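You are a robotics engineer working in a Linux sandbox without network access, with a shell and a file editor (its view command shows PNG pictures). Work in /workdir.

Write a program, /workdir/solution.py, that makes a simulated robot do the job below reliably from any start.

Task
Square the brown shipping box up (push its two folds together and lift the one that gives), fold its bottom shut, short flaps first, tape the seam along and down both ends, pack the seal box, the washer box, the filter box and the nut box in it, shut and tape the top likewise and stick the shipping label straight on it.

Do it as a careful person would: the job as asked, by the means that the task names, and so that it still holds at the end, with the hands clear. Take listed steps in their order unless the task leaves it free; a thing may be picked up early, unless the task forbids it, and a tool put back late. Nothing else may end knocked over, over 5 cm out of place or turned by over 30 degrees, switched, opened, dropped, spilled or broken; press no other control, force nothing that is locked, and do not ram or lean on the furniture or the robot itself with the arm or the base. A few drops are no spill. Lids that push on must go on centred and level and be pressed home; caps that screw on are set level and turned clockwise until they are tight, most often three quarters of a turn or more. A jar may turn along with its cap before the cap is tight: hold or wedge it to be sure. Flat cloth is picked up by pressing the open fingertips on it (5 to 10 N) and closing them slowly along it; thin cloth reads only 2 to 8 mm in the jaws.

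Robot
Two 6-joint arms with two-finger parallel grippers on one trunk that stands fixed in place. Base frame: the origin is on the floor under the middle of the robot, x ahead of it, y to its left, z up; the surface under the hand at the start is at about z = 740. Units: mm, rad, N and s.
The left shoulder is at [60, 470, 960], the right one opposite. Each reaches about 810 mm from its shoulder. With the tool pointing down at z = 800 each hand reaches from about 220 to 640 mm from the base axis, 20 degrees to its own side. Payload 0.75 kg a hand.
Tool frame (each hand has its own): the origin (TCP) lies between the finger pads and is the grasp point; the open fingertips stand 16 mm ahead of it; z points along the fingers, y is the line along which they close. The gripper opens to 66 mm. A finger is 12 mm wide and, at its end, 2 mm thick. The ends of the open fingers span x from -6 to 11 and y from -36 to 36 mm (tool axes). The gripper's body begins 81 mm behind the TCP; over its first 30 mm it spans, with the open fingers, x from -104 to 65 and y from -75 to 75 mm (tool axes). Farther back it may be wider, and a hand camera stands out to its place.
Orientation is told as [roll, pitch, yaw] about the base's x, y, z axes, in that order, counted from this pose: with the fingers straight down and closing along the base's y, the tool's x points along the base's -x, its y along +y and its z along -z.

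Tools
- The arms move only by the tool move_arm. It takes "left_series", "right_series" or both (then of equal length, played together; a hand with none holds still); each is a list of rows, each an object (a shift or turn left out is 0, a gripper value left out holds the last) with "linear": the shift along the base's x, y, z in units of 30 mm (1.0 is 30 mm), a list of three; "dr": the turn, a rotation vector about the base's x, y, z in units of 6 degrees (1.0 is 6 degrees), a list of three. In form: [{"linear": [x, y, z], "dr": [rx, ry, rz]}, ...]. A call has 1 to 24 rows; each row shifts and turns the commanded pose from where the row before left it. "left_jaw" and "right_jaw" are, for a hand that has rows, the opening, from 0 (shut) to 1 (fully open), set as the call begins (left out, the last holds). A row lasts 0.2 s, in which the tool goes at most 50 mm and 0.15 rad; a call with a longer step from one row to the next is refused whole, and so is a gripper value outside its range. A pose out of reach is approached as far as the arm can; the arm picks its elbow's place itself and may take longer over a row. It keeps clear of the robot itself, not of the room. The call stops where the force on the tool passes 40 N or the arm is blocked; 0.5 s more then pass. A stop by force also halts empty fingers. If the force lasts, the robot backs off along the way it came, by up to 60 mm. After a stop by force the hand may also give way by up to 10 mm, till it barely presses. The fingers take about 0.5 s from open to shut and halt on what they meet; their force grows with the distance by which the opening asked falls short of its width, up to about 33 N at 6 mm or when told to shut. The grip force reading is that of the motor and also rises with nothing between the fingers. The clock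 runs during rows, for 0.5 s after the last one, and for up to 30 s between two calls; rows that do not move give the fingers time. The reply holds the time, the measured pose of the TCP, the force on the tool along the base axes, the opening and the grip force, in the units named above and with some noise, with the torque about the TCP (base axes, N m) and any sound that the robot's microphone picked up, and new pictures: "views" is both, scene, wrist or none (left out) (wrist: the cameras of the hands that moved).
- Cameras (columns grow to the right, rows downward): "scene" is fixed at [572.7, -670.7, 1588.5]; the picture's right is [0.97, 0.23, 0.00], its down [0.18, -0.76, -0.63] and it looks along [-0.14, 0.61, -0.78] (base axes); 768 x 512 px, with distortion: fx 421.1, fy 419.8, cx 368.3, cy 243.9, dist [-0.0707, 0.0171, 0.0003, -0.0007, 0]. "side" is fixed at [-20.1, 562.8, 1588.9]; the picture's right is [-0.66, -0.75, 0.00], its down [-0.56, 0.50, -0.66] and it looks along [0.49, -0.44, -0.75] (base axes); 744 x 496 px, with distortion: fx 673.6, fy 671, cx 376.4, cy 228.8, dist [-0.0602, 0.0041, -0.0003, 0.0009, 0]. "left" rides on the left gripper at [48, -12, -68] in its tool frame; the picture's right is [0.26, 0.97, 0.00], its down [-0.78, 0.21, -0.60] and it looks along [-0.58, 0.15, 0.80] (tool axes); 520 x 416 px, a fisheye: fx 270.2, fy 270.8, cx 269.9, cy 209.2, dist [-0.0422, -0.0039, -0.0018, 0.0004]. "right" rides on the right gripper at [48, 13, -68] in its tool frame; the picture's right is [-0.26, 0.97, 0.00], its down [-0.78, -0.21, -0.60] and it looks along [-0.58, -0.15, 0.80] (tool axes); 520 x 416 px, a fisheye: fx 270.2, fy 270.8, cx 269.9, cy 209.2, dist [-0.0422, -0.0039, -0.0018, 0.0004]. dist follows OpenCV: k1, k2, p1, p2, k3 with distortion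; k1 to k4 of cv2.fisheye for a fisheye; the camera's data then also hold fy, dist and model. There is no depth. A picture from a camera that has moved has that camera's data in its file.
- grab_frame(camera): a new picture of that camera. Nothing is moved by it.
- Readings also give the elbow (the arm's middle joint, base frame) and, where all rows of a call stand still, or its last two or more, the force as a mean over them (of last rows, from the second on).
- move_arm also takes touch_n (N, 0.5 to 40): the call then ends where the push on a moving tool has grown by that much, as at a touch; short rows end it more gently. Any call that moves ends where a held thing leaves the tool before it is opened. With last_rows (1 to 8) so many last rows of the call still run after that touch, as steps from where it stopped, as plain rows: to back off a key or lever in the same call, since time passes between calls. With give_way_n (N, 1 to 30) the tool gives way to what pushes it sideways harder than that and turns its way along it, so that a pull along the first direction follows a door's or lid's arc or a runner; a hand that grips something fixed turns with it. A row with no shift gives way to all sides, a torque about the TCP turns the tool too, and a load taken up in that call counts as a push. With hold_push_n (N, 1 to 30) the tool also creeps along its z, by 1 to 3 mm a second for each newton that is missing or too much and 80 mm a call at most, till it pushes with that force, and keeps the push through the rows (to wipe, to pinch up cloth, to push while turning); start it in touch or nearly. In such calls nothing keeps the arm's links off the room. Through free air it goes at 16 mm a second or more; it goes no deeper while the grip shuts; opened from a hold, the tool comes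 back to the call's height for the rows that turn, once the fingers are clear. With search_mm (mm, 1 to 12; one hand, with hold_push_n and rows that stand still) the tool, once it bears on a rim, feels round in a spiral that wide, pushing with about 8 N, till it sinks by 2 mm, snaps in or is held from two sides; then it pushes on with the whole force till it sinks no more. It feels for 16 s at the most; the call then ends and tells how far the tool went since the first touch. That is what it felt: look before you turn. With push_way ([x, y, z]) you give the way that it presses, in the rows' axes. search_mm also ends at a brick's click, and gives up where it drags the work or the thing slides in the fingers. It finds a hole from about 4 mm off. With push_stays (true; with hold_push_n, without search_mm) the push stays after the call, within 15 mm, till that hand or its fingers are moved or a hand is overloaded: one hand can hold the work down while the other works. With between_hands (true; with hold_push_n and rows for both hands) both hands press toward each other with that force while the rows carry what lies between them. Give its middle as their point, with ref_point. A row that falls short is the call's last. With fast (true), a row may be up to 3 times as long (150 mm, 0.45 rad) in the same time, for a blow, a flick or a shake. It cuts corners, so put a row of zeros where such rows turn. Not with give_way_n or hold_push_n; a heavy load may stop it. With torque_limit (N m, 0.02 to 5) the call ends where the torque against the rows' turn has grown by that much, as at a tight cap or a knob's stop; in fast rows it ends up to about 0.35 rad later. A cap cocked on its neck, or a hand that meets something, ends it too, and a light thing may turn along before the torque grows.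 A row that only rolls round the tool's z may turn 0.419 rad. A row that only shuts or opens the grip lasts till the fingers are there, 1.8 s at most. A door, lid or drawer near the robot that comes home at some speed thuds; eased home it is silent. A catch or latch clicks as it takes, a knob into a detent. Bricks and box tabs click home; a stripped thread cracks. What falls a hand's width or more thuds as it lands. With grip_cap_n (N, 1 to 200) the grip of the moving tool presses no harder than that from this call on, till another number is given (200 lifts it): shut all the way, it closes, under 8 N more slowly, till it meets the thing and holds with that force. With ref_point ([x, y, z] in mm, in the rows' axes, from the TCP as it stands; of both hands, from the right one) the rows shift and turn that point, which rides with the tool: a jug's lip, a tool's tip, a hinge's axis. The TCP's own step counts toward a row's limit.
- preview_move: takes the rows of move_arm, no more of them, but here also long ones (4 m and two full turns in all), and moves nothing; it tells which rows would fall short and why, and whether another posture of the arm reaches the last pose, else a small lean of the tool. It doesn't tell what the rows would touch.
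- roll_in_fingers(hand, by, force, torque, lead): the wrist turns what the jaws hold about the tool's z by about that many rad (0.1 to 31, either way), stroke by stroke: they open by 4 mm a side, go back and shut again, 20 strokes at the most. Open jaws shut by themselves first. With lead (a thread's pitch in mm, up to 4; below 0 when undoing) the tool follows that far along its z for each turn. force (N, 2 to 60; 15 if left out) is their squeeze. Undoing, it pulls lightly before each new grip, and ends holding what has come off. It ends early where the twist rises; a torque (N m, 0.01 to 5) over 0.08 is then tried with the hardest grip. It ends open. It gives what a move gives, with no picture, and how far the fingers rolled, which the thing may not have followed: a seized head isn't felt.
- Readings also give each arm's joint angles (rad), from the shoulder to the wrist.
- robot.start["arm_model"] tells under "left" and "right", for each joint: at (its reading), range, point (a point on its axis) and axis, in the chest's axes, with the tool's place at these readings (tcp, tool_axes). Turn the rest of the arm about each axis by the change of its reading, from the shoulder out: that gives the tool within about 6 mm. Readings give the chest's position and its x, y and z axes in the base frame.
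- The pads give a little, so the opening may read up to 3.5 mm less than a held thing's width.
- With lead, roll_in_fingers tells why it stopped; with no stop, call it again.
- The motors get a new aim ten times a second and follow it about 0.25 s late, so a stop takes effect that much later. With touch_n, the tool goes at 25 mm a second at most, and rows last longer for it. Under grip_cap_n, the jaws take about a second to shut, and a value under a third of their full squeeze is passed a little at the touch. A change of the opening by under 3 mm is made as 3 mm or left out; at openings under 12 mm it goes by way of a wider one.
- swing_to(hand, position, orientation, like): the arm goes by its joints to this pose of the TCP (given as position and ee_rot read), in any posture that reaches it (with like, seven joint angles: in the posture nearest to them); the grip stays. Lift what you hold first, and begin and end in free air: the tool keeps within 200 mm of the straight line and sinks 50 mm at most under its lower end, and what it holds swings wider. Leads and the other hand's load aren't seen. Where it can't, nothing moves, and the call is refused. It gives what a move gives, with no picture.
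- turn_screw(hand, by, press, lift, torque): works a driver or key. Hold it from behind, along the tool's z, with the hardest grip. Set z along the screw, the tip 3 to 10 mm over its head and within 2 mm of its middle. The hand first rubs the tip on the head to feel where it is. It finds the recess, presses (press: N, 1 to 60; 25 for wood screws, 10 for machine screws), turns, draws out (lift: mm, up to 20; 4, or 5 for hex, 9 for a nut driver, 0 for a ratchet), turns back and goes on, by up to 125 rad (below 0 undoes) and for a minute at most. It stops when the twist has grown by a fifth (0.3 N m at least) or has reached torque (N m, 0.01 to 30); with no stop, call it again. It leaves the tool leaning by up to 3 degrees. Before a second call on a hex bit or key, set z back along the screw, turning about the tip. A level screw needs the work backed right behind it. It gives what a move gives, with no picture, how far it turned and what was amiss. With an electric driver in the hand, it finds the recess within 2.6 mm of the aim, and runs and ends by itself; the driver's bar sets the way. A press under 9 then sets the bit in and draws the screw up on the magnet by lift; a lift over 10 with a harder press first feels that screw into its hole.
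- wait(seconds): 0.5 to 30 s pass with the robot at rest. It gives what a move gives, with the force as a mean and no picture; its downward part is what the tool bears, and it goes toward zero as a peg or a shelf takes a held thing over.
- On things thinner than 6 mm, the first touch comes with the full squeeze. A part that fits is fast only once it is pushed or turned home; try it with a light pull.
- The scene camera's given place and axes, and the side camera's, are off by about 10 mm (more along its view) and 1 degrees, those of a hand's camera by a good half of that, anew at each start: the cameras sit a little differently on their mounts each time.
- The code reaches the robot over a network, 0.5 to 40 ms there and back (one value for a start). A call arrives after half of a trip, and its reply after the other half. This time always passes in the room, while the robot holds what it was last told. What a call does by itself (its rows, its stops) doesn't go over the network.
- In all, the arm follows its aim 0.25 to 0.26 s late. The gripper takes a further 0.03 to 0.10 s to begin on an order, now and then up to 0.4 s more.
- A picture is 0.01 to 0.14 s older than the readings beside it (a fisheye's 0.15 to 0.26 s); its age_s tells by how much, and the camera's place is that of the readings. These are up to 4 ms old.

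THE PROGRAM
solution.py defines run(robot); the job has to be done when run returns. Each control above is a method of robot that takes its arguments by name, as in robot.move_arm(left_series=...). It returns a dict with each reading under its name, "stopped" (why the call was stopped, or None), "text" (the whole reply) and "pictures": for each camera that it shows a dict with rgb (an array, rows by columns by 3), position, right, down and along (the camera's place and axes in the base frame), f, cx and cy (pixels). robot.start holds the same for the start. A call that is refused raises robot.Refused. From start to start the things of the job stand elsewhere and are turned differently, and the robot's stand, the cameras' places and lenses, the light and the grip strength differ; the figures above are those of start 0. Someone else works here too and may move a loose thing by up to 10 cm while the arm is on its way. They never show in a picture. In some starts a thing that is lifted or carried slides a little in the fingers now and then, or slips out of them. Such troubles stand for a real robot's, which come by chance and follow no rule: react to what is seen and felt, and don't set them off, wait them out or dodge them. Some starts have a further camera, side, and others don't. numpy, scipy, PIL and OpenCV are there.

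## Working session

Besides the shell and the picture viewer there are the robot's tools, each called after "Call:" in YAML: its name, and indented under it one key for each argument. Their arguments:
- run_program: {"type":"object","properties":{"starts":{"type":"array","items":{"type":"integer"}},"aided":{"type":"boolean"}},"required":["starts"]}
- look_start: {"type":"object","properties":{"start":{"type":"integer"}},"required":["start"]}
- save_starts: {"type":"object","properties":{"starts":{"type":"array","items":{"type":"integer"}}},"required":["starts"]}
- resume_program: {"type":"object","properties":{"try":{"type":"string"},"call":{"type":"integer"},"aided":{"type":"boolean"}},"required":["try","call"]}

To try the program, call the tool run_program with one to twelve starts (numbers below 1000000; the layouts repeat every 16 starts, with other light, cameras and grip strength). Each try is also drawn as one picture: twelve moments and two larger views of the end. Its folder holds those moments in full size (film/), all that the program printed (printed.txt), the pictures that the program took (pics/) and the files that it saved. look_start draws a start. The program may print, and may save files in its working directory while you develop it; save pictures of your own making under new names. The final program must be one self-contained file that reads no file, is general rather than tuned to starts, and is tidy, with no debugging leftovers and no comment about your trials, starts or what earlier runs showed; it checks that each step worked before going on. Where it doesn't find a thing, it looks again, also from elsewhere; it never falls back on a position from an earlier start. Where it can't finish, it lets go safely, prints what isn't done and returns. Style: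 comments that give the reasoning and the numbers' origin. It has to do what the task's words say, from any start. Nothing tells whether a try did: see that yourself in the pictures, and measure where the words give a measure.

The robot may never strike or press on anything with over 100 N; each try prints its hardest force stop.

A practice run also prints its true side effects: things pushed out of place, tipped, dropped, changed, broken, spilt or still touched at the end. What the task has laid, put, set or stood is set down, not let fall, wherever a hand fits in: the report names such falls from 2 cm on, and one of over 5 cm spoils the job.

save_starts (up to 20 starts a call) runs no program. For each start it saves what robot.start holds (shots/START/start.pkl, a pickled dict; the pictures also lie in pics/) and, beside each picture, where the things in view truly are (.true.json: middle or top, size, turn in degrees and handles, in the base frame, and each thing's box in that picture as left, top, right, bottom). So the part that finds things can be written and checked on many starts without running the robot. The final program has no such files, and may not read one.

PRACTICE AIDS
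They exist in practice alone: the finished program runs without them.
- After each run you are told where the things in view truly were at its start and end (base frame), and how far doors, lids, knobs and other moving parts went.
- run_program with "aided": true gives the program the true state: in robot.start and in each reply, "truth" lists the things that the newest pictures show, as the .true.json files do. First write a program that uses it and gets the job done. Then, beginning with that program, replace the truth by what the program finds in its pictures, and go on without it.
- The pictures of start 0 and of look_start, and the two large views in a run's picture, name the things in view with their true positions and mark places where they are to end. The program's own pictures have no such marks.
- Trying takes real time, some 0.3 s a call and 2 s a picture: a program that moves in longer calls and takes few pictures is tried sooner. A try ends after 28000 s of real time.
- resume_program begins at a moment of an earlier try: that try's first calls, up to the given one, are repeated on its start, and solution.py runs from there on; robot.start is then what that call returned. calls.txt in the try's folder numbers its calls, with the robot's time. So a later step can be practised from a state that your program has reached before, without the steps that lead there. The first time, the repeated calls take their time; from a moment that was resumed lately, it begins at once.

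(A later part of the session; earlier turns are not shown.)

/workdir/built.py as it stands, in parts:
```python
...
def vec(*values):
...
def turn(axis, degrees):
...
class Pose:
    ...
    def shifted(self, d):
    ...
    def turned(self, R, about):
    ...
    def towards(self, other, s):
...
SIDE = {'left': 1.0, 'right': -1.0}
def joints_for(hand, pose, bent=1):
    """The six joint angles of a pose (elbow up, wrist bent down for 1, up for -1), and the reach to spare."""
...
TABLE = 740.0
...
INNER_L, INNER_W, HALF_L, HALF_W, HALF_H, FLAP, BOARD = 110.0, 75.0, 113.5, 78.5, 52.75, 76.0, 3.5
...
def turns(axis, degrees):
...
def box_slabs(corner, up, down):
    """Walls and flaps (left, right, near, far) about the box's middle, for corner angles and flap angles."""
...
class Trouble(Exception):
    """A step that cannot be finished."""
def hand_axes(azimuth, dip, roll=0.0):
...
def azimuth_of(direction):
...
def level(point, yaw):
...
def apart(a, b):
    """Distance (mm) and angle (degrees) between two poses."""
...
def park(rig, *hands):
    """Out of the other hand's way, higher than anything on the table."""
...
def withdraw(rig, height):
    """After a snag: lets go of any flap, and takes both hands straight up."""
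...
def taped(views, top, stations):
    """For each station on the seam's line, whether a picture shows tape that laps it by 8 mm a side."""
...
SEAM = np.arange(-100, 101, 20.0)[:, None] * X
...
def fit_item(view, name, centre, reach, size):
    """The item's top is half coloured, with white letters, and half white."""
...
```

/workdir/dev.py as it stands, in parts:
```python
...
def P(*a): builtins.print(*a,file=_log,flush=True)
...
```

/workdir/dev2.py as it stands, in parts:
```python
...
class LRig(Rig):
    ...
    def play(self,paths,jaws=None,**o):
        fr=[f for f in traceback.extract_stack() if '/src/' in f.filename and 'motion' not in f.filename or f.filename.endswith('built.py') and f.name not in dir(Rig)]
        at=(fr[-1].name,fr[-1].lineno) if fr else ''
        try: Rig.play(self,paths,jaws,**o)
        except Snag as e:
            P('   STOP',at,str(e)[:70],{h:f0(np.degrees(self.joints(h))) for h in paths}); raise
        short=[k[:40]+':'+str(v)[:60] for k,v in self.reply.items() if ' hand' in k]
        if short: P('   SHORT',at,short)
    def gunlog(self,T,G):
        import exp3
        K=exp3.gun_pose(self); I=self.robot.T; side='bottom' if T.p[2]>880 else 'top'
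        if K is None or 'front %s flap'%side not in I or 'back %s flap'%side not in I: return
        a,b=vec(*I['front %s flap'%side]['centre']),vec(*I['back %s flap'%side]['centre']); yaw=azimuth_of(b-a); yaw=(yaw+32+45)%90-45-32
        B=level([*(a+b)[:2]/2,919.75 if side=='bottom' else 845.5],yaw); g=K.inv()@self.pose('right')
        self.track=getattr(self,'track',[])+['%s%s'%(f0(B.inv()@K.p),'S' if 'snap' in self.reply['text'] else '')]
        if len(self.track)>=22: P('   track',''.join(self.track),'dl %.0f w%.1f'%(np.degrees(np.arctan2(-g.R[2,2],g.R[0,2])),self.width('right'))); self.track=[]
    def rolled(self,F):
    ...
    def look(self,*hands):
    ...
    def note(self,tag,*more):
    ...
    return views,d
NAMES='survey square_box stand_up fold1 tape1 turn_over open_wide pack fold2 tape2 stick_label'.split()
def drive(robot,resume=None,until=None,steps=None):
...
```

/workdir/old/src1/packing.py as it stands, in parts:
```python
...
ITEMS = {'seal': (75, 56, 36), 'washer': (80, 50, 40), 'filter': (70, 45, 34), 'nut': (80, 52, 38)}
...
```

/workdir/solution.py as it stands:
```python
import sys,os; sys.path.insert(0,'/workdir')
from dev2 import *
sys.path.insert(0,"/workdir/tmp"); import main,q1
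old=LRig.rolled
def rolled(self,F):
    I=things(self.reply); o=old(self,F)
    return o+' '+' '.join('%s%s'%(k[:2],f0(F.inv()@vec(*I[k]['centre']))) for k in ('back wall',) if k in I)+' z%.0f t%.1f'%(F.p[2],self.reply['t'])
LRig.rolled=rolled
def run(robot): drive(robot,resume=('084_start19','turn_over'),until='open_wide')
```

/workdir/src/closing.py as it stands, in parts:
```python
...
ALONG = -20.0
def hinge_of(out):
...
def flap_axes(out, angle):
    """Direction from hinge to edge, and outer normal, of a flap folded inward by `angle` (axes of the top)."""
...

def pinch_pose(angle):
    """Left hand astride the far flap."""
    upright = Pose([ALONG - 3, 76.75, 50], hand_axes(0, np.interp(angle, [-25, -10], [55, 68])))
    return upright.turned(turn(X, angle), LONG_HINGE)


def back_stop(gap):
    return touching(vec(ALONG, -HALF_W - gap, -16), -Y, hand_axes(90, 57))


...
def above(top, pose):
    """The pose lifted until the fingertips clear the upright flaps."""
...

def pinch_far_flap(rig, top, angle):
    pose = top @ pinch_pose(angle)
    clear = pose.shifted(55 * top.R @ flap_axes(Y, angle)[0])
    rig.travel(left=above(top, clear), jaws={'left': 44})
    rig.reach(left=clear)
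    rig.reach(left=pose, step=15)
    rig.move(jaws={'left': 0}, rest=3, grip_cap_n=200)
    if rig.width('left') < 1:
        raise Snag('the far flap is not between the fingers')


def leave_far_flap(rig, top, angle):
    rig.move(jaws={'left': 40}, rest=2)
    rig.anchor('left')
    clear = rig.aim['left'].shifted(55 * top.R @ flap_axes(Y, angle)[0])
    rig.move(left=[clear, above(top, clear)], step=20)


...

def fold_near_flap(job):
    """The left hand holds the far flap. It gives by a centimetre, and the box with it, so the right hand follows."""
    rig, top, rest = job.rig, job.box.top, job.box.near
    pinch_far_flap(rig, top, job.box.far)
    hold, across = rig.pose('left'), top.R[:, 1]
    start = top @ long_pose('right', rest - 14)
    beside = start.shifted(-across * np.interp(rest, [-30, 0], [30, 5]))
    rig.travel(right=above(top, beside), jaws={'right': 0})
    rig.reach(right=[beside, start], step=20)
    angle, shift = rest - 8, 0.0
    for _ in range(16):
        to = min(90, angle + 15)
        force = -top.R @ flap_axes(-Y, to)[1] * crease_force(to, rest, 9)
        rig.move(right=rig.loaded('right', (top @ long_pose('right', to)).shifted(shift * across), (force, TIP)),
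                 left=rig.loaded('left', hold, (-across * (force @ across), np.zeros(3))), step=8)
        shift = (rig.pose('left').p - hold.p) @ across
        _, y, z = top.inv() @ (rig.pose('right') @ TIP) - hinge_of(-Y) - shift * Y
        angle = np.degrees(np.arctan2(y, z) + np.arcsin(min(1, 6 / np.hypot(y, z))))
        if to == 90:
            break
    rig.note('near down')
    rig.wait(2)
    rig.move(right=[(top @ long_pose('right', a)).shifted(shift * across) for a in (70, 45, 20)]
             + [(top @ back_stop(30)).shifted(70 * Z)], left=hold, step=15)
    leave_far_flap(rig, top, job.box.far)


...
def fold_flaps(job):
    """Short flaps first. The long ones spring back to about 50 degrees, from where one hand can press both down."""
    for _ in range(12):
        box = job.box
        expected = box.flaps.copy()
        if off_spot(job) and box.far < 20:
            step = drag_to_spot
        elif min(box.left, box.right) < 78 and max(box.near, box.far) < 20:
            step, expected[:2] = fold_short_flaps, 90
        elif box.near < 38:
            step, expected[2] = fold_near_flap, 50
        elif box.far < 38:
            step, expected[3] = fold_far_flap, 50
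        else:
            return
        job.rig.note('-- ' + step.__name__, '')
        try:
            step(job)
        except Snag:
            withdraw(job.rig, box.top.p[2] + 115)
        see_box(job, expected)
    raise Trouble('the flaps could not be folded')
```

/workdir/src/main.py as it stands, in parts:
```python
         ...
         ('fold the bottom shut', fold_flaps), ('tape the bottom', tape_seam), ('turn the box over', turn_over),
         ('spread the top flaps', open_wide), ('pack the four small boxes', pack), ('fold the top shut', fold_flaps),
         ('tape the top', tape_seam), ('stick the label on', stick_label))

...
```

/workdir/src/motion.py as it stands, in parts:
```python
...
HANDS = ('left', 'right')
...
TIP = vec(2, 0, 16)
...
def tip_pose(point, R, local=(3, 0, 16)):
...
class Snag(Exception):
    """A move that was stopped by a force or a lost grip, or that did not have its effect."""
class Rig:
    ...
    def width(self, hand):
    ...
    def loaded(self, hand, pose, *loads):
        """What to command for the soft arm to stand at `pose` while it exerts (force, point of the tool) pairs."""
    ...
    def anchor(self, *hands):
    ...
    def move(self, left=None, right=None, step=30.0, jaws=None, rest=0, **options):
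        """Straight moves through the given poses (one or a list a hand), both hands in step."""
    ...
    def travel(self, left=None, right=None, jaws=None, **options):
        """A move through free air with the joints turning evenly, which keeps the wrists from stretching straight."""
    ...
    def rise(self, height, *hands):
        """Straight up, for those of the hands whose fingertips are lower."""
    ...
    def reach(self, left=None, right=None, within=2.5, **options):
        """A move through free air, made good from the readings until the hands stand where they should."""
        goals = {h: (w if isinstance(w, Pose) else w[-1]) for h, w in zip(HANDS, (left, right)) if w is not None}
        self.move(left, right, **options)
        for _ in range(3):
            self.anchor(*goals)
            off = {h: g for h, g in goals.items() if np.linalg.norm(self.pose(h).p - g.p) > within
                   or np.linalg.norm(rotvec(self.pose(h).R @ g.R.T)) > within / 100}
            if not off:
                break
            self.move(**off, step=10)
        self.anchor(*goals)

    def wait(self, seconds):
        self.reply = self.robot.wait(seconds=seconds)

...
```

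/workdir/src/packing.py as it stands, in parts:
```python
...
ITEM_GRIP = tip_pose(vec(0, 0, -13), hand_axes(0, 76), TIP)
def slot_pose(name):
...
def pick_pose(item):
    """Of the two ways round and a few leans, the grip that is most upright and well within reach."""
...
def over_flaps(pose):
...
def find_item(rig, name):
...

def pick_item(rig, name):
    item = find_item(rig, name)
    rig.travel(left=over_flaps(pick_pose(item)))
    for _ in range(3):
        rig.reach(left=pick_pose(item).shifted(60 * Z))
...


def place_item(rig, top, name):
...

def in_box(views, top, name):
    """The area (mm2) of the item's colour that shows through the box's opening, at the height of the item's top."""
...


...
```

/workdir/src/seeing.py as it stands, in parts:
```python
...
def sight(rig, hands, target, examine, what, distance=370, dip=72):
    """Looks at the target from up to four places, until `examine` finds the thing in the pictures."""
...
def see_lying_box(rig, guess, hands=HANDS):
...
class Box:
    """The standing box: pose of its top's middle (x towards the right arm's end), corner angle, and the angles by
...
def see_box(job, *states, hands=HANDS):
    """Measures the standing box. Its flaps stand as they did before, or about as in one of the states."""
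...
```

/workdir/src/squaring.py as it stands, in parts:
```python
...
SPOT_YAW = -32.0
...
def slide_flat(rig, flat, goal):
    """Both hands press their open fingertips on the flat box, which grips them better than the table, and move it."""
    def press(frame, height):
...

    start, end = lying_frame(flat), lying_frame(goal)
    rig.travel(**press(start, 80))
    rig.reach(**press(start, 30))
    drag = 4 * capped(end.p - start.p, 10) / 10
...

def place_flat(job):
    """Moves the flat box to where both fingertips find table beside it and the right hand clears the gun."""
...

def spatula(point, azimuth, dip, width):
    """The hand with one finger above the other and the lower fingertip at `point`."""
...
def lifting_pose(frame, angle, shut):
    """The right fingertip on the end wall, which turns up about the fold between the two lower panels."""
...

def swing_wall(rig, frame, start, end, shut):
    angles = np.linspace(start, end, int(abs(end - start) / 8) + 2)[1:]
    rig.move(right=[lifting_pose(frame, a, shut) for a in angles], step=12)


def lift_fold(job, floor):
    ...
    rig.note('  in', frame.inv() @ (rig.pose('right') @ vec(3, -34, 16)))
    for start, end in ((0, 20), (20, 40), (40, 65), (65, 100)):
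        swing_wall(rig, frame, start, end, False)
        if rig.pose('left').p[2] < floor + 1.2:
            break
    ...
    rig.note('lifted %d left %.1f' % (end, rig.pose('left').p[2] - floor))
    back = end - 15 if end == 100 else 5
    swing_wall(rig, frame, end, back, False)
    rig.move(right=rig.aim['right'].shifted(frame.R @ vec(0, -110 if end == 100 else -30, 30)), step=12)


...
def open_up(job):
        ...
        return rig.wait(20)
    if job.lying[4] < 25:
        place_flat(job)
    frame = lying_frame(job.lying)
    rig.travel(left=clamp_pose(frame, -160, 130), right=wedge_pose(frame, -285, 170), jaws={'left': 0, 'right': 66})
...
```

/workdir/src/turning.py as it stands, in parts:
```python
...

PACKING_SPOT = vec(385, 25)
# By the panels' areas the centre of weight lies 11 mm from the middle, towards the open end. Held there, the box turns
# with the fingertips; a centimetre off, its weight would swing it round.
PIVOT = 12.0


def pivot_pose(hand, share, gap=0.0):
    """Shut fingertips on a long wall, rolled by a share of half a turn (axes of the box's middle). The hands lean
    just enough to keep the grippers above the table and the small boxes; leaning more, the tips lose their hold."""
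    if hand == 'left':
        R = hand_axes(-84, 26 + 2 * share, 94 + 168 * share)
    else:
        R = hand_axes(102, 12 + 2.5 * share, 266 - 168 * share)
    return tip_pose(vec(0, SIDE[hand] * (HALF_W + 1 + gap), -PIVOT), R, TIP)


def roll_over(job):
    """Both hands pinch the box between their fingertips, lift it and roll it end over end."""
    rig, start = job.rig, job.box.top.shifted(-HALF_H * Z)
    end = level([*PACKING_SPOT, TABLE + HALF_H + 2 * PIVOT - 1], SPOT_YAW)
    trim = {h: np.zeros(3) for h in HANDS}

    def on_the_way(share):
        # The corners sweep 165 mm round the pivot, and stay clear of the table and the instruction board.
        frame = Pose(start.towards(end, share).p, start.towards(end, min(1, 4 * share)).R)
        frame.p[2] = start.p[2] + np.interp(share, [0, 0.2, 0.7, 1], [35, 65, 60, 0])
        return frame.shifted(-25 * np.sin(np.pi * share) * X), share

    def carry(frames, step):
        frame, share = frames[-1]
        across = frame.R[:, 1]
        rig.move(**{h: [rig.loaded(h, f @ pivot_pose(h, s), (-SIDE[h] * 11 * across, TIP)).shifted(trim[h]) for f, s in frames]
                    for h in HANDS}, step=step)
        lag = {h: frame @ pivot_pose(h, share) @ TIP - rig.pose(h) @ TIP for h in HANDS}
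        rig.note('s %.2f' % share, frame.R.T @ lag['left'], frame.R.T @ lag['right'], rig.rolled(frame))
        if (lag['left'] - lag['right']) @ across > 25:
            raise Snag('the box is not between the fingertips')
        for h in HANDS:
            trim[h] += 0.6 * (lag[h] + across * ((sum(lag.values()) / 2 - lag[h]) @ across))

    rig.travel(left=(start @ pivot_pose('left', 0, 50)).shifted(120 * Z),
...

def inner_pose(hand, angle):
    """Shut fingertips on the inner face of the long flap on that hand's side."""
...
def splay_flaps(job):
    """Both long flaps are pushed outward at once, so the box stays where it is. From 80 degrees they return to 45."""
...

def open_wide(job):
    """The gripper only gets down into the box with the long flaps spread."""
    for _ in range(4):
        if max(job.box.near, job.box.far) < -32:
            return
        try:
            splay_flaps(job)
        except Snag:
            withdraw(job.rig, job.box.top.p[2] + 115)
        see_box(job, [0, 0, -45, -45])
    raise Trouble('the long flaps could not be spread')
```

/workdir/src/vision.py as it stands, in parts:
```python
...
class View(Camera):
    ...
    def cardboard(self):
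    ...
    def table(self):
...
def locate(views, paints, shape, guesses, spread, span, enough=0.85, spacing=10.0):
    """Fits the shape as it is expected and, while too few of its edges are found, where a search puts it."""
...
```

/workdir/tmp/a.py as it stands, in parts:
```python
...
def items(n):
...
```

```bash
cd /workdir && cp tmp/driver.py solution.py && python3 - <<'E'
p='src/turning.py'; s=open(p).read()
a=s.index('PACKING_SPOT ='); b=s.index('def inner_pose')
s=s[:a]+'''PACKING_SPOT = vec(385, 25)
# By the panels' areas the centre of weight lies 11 mm from the middle, towards the open end. Held there, the box turns
# with the fingertips; a centimetre off, its weight would swing it round.
PIVOT = 12.0
# The pivot's height over the table with the box on its flaps, on its end and on its bottom.
PIVOT_HEIGHTS = (127 - PIVOT, HALF_L, HALF_H + PIVOT)


def resting_box(corner):
    """Values: x and y of the pivot, yaw, and the number of quarter turns made from bottom up."""
    body = box_slabs(vec(corner), np.full((1, 4), 90.0), np.zeros((1, 4)))
    body.p = body.p + PIVOT * Z
    return lambda v: body.moved(np.column_stack([v[:, :2], TABLE + np.interp(v[:, 3], range(3), PIVOT_HEIGHTS)]),
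                                turns(Z, v[:, 2]) @ turns(-Y, 90 * v[:, 3]))


def pivot_pose(hand, quarters, gap=0.0):
    """Shut fingertips on a long wall, rolled with the box (level axes at the pivot). The hands lean just enough to
    keep the grippers above the table and the small boxes; leaning more, the tips lose their hold."""
    if hand == 'left':
        R = hand_axes(-84, 26 + quarters, 130 + 95 * quarters)
    else:
        R = hand_axes(102, 12.5 + quarters, 252 - 93 * quarters)
    return tip_pose(SIDE[hand] * (HALF_W + 1 + gap) * Y, R, TIP)


def quarter_turn(rig, state, goal):
    """Both hands pinch the box between their fingertips, lift it, roll it a quarter turn and set it down. One pinch
    does not last through half a turn."""
    done = round(state[3])
    start, end = (level([*v[:2], TABLE + PIVOT_HEIGHTS[round(v[3])]], v[2]) for v in (state, goal))
    trim = {h: np.zeros(3) for h in HANDS}

    def on_the_way(share):
        # The corners sweep 161 mm round the pivot at the open end and 131 mm at the other, and pass 2 cm over the table.
        height = np.interp(4 * share, range(5), ((150, 178, 178, 165, 130), (135, 150, 150, 135, 95))[done])
        return Pose([*start.towards(end, share).p[:2], TABLE + height], start.towards(end, min(1, 2 * share)).R), done + share

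    def carry(frames, step):
        frame, quarters = frames[-1]
        across = frame.R[:, 1]
        rig.move(**{h: [rig.loaded(h, f @ pivot_pose(h, q), (-SIDE[h] * 11 * across, TIP)).shifted(trim[h]) for f, q in frames]
                    for h in HANDS}, step=step)
        lag = {h: frame @ pivot_pose(h, quarters) @ TIP - rig.pose(h) @ TIP for h in HANDS}
        rig.note('s %.2f' % quarters, frame.R.T @ lag['left'], frame.R.T @ lag['right'], rig.rolled(frame))
        if (lag['left'] - lag['right']) @ across > 15:
            raise Snag('the box is not between the fingertips')
        for h in HANDS:
            trim[h] += 0.6 * (lag[h] + across * ((sum(lag.values()) / 2 - lag[h]) @ across))

    rig.travel(left=(start @ pivot_pose('left', done, 50)).shifted(120 * Z),
               right=(start @ pivot_pose('right', done, 60)).shifted(170 * Z), jaws={h: 0 for h in HANDS})
    rig.move(**{h: (start @ pivot_pose(h, done, 30)).shifted(10 * Z) for h in HANDS})
    rig.reach(**{h: start @ pivot_pose(h, done, 6) for h in HANDS}, within=2)
    carry([(start, done)], 6)
    for first, last in ((0, 0), (0, 0.5), (0.5, 0.75), (0.75, 1)):
        carry([on_the_way(s) for s in np.linspace(first, last, 5)[1:]], 12)
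    carry([(end, done + 1)], 6)
    rig.move(**{h: (end @ pivot_pose(h, done + 1, 20)).shifted(10 * Z) for h in HANDS}, step=6)
    rig.move(**{h: (end @ pivot_pose(h, done + 1, 50)).shifted(70 * Z) for h in HANDS})


def see_turned(rig, corner, guesses):
    """Either way up the box has the same outline; the tape tells which side is on top."""
    def examine(views):
        return locate(views, [view.cardboard() for view in views], resting_box(corner), guesses, [25, 25, 8, 0], [130, 130, 35, 0])

    rig.rise(TABLE + 2 * HALF_L + 50, *HANDS)
    state = sight(rig, HANDS, vec(*guesses[0][:2], TABLE + 150), examine, 'the box').x
    if state[3] != 1:
        state[3] = 0 if taped(rig.views, level([*state[:2], TABLE + 127 + HALF_H], state[2]), SEAM).mean() > 0.5 else 2
    return state


def turn_over(job):
    rig, box = job.rig, job.box
    state = vec(*box.top.p[:2], azimuth_of(box.top.R[:, 0]), 0)
    # On its end the box stands 15 mm nearer, which keeps its flaps off the instruction board.
    goals = vec(*(job.spot + PACKING_SPOT) / 2 - [15, 0], SPOT_YAW, 1), vec(*PACKING_SPOT, SPOT_YAW, 2)
    for _ in range(6):
        goal = goals[round(state[3])]
        try:
            quarter_turn(rig, state, goal)
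        except Snag:
            withdraw(rig, TABLE + 2 * HALF_L + 50)
        state = see_turned(rig, box.corner, [goal, state])
        if state[3] == 2:
            job.box = Box(level([*state[:2], TABLE + 2 * HALF_H], state[2]), 180 - box.corner, np.zeros(4), 90)
            return
    raise Trouble('the box could not be turned over')


'''+s[b:]
a=s.index('def open_wide')
s=s[:a]+'''def open_wide(job):
    """The left hand only gets down into the box if that stands near it, with the long flaps spread."""
    for _ in range(6):
        astray = off_spot(job.box, PACKING_SPOT, 25, 8)
        if not astray and max(job.box.near, job.box.far) < -32:
            return
        try:
            if astray:
                drag_box(job, PACKING_SPOT)
            else:
                splay_flaps(job)
        except Snag:
            withdraw(job.rig, job.box.top.p[2] + 115)
        see_box(job, job.box.flaps if astray else [0, 0, -45, -45])
    raise Trouble('the box could not be made ready for packing')
'''
open(p,'w').write(s)

p='src/closing.py'; s=open(p).read()
a=s.index('def pinch_pose'); b=s.index('def back_stop')
s=s[:a]+'''def pinch_pose(hand, angle):
    """The hand astride the long flap on its side."""
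    dip = np.interp(angle, [-25, -10], [55, 68]) if hand == 'left' else 85
    upright = Pose([ALONG - 3, SIDE[hand] * 76.75, 50], hand_axes(0, dip))
    return upright.turned(turn(X, SIDE[hand] * angle), hinge_of(SIDE[hand] * Y))


'''+s[b:]
a=s.index('def pinch_far_flap'); b=s.index('def fold_near_flap')
s=s[:a]+'''def pinch_flap(rig, hand, top, angle):
    pose = top @ pinch_pose(hand, angle)
    clear = pose.shifted(55 * top.R @ flap_axes(SIDE[hand] * Y, angle)[0])
    rig.travel(**{hand: above(top, clear)}, jaws={hand: 44})
    rig.reach(**{hand: clear})
    rig.reach(**{hand: pose}, step=15)
    rig.move(jaws={hand: 0}, rest=3, grip_cap_n=200)
    if rig.width(hand) < 1:
        raise Snag('the flap is not between the fingers')


def leave_flap(rig, hand, top, angle):
    rig.move(jaws={hand: 40}, rest=2)
    rig.anchor(hand)
    clear = rig.aim[hand].shifted(55 * top.R @ flap_axes(SIDE[hand] * Y, angle)[0])
    rig.move(**{hand: [clear, above(top, clear)]}, step=20)


def off_spot(box, spot, distance, angle):
    return any(np.greater(apart(box.top, level([*spot, box.top.p[2]], SPOT_YAW)), (distance, angle)))


def drag_box(job, spot):
    """By the far flap, or by the near one if the box stands out of the left hand's reach."""
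    rig, box = job.rig, job.box
    goal = level([*spot, box.top.p[2]], SPOT_YAW)
    near = joints_for('left', (box.top @ pinch_pose('left', box.far)).shifted(55 * Z))[1] > 0
    hand, other, angle = ('left', 'right', box.far) if near else ('right', 'left', box.near)
    park(rig, other)
    pinch_flap(rig, hand, box.top, angle)
    rig.reach(**{hand: goal @ pinch_pose(hand, angle)}, step=10)
    leave_flap(rig, hand, goal, angle)
    box.top = goal


def drag_to_spot(job):
    drag_box(job, job.spot)


'''+s[b:]
s=s.replace("pinch_far_flap(rig, top,","pinch_flap(rig, 'left', top,").replace("leave_far_flap(rig, top,","leave_flap(rig, 'left', top,")
s=s.replace("if off_spot(job) and box.far < 20","if off_spot(box, job.spot, 14, 5) and max(box.near, box.far) < 20")
open(p,'w').write(s)

p='src/motion.py'; s=open(p).read()
s=s.replace('''            self.move(**off, step=10)
        self.anchor(*goals)
''','''            self.move(**off, step=10)
        self.anchor(*goals)
        if any(np.linalg.norm(self.pose(h).p - g.p) > 15 for h, g in goals.items()):
            raise Snag('a hand does not get to its place')
''')
open(p,'w').write(s)

p='src/squaring.py'; s=open(p).read()
s=s.replace('''    for start, end in ((0, 20), (20, 40), (40, 65), (65, 100)):
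        swing_wall(rig, frame, start, end, False)
''','''    # The right finger moves over from the flap to the wall and draws the box along, so the left one follows it.
    for start, end, follow in ((0, 20, 0), (20, 40, 8), (40, 65, 8), (65, 100, 0)):
        swing_wall(rig, frame, start, end, False, rig.aim['left'].shifted(follow * frame.R[:, 0]))
''')
s=s.replace('''    back = end - 15 if end == 100 else 5
    swing_wall(rig, frame, end, back, False)
    rig.move(right=rig.aim['right'].shifted(frame.R @ vec(0, -110 if end == 100 else -30, 30)), step=12)
''','''    # Any way back but the one it came would drag the box along.
    swing_wall(rig, frame, end, 10, False)
    rig.move(right=[rig.aim['right'].shifted(frame.R @ vec(0, -25, z)) for z in (10, 60)], step=15)
''')
s=s.replace('''def swing_wall(rig, frame, start, end, shut):
    angles = np.linspace(start, end, int(abs(end - start) / 8) + 2)[1:]
    rig.move(right=[lifting_pose(frame, a, shut) for a in angles], step=12)
''','''def swing_wall(rig, frame, start, end, shut, left=None):
    angles = np.linspace(start, end, int(abs(end - start) / 8) + 2)[1:]
    rig.move(left, [lifting_pose(frame, a, shut) for a in angles], step=12)
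''')
s=s.replace('''    rig.travel(**press(start, 80))
''','''    # A half open box is pressed flat again on the way down.
    rig.travel(**press(start, 80 + 2 * INNER_W * np.sin(np.radians(flat[4]))))
''')
s=s.replace('''    if job.lying[4] < 25:
        place_flat(job)
    frame''','''    if job.lying[4] < 25 or job.lying[4] < 60 and np.any(np.abs(flat_goal(job) - job.lying) > [50, 50, 1, 18, 1]):
        place_flat(job)
    frame''')
a=s.index('def place_flat'); b=s.index('def spatula')
s=s[:a]+'''def flat_goal(job):
    """The nearest place where both fingertips find table beside the flat box and the right hand clears the gun."""
    x, y, z, yaw, corner = job.lying
    y = max(min(y, 110), job.gun.p[1] + np.interp(job.gun.p[0], [560, 600], [452, 432]))
    return vec(np.clip(x, 472, 478), y, z, np.clip(yaw, -3, 2), corner)


def place_flat(job):
    for _ in range(4):
        job.lying = see_lying_box(job.rig, job.lying)
        goal = flat_goal(job)
        job.rig.note('flat', job.lying, goal)
        if np.all(np.abs(goal - job.lying) < [8, 8, 1, 3, 1]):
            return
        slide_flat(job.rig, job.lying, goal)
    job.lying = see_lying_box(job.rig, job.lying)


'''+s[b:]
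open(p,'w').write(s)

p='src/packing.py'; s=open(p).read()
a=s.index('def pick_item'); b=s.index('def in_box')
s=s[:a]+'''def holds_item(rig, name):
    return abs(rig.width('left') - ITEMS[name][1]) < 7 and rig.reply['left_grip_force'] > 5


def pick_item(rig, name):
    """Returns the hand's pose at the grip."""
    item = find_item(rig, name)
    rig.travel(left=over_flaps(pick_pose(item)))
    for _ in range(3):
        rig.reach(left=pick_pose(item).shifted(60 * Z))
        seen = fit_item(rig.look('left')[0], name, item.p, 110, ITEMS[name])
        rig.seen('the %s box' % name, None, seen)
        if seen.quality < 0.7:
            break
        moved, item = np.linalg.norm(seen.pose.p - item.p), seen.pose
        if moved < 15:
            grip = pick_pose(item)
            rig.reach(left=grip.shifted(25 * Z), within=1.5)
            rig.reach(left=grip, step=8)
            rig.move(jaws={'left': 0}, rest=4, grip_cap_n=14)
            rig.note('holds', rig.width('left'), rig.reply['left_grip_force'])
            if holds_item(rig, name):
                return grip
            break
    raise Snag('the %s box is not in the fingers' % name)


def set_down(rig, grip):
    rig.move(left=rig.aim['left'].shifted(50 * Z), step=15)
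    rig.travel(left=[over_flaps(rig.aim['left']), over_flaps(grip)])
    rig.reach(left=grip.shifted(55 * Z), step=20)
    rig.reach(left=grip, step=8, within=2)
    rig.note('in')
    rig.move(jaws={'left': rig.width('left') + 8}, rest=3)
    rig.move(left=[grip @ Pose(-25 * Z), over_flaps(grip @ Pose(-25 * Z))], step=25, grip_cap_n=200)


def move_item(job, name):
    """An item that cannot be got into its place goes back to where it was, so that it is never let fall."""
    rig, top = job.rig, job.box.top
    grip = pick_item(rig, name)
    try:
        if apart(see_box(job, hands=['right']).top, top)[0] > 12:
            raise Snag('the box has been moved')
        set_down(rig, top @ slot_pose(name) @ ITEM_GRIP)
    except Snag:
        if not holds_item(rig, name):
            raise
        set_down(rig, grip)


'''+s[b:]
s=s.replace('''        try:
            pick_item(rig, name)
            place_item(rig, job.box.top, name)
''','''        open_wide(job)
        try:
            move_item(job, name)
''')
open(p,'w').write(s)

p='src/main.py'; s=open(p).read()
s=s.replace("""         ('spread the top flaps', open_wide), ('pack the four small boxes', pack), ('fold the top shut', fold_flaps),
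         ('tape the top', tape_seam), ('stick the label on', stick_label))""","""         ('pack the four small boxes', pack), ('fold the top shut', fold_flaps), ('tape the top', tape_seam),
         ('stick the label on', stick_label))""")
open(p,'w').write(s)
p='dev2.py'; s=open(p).read()
s=s.replace("turn_over open_wide pack","turn_over pack")
s=s.replace("""        short=[k[:40]""","""        short=[k[:40]""").replace("    def gunlog(self","""    def reach(self,*a,**k):
        try: Rig.reach(self,*a,**k)
        except Snag as e:
            if 'its place' in str(e): P('   SNAG reach',traceback.extract_stack()[-2].name,traceback.extract_stack()[-2].lineno)
            raise
    def gunlog(self""")
open(p,'w').write(s)
E
sed -i "s/; import main,q1//" solution.py; ./build && grep -n "LONG_HINGE" src/*.py | cut -c1-80; cat solution.py; grep -h "holds" runs/084_start22/log.txt | head -3; grep -n "grip_force" runs/084_start22/calls.txt | head -2
```

```text
/workdir/built.py 1974 lines
src/closing.py:3:LONG_HINGE, SHORT_HINGE = vec(0, 76.75, -1.75), vec(111.75, 0, 
src/closing.py:9:    return out * (abs(out[0]) * SHORT_HINGE[0] + abs(out[1]) * 
import sys
sys.path.insert(0,'/workdir')
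from dev2 import *
def run(robot):
    drive(robot)
holds 55.6
holds 49.3
holds 44.5
```

```bash
cd /workdir && ls && wc -l src/* && cat solution.py && ls runs | tail -20
```

```text
__pycache__
brief
build
built.py
ck
dev.py
dev2.py
exp1.py
exp2.py
exp3.py
exp4.py
exp5.py
last
old
pics
py
runs
shots
show.py
show4.py
solution.py
src
stack.py
start0
states
tmp
tools.py
      0 src/__pycache__
     46 src/boxwork.py
    183 src/closing.py
    154 src/geo.py
     41 src/goods.py
      7 src/head.txt
    127 src/labelling.py
     37 src/main.py
    202 src/motion.py
    124 src/packing.py
    171 src/seeing.py
     79 src/shapes.py
    243 src/squaring.py
    210 src/taping.py
    133 src/turning.py
    261 src/vision.py
   2018 totalwc: src/__pycache__: Is a directory
```

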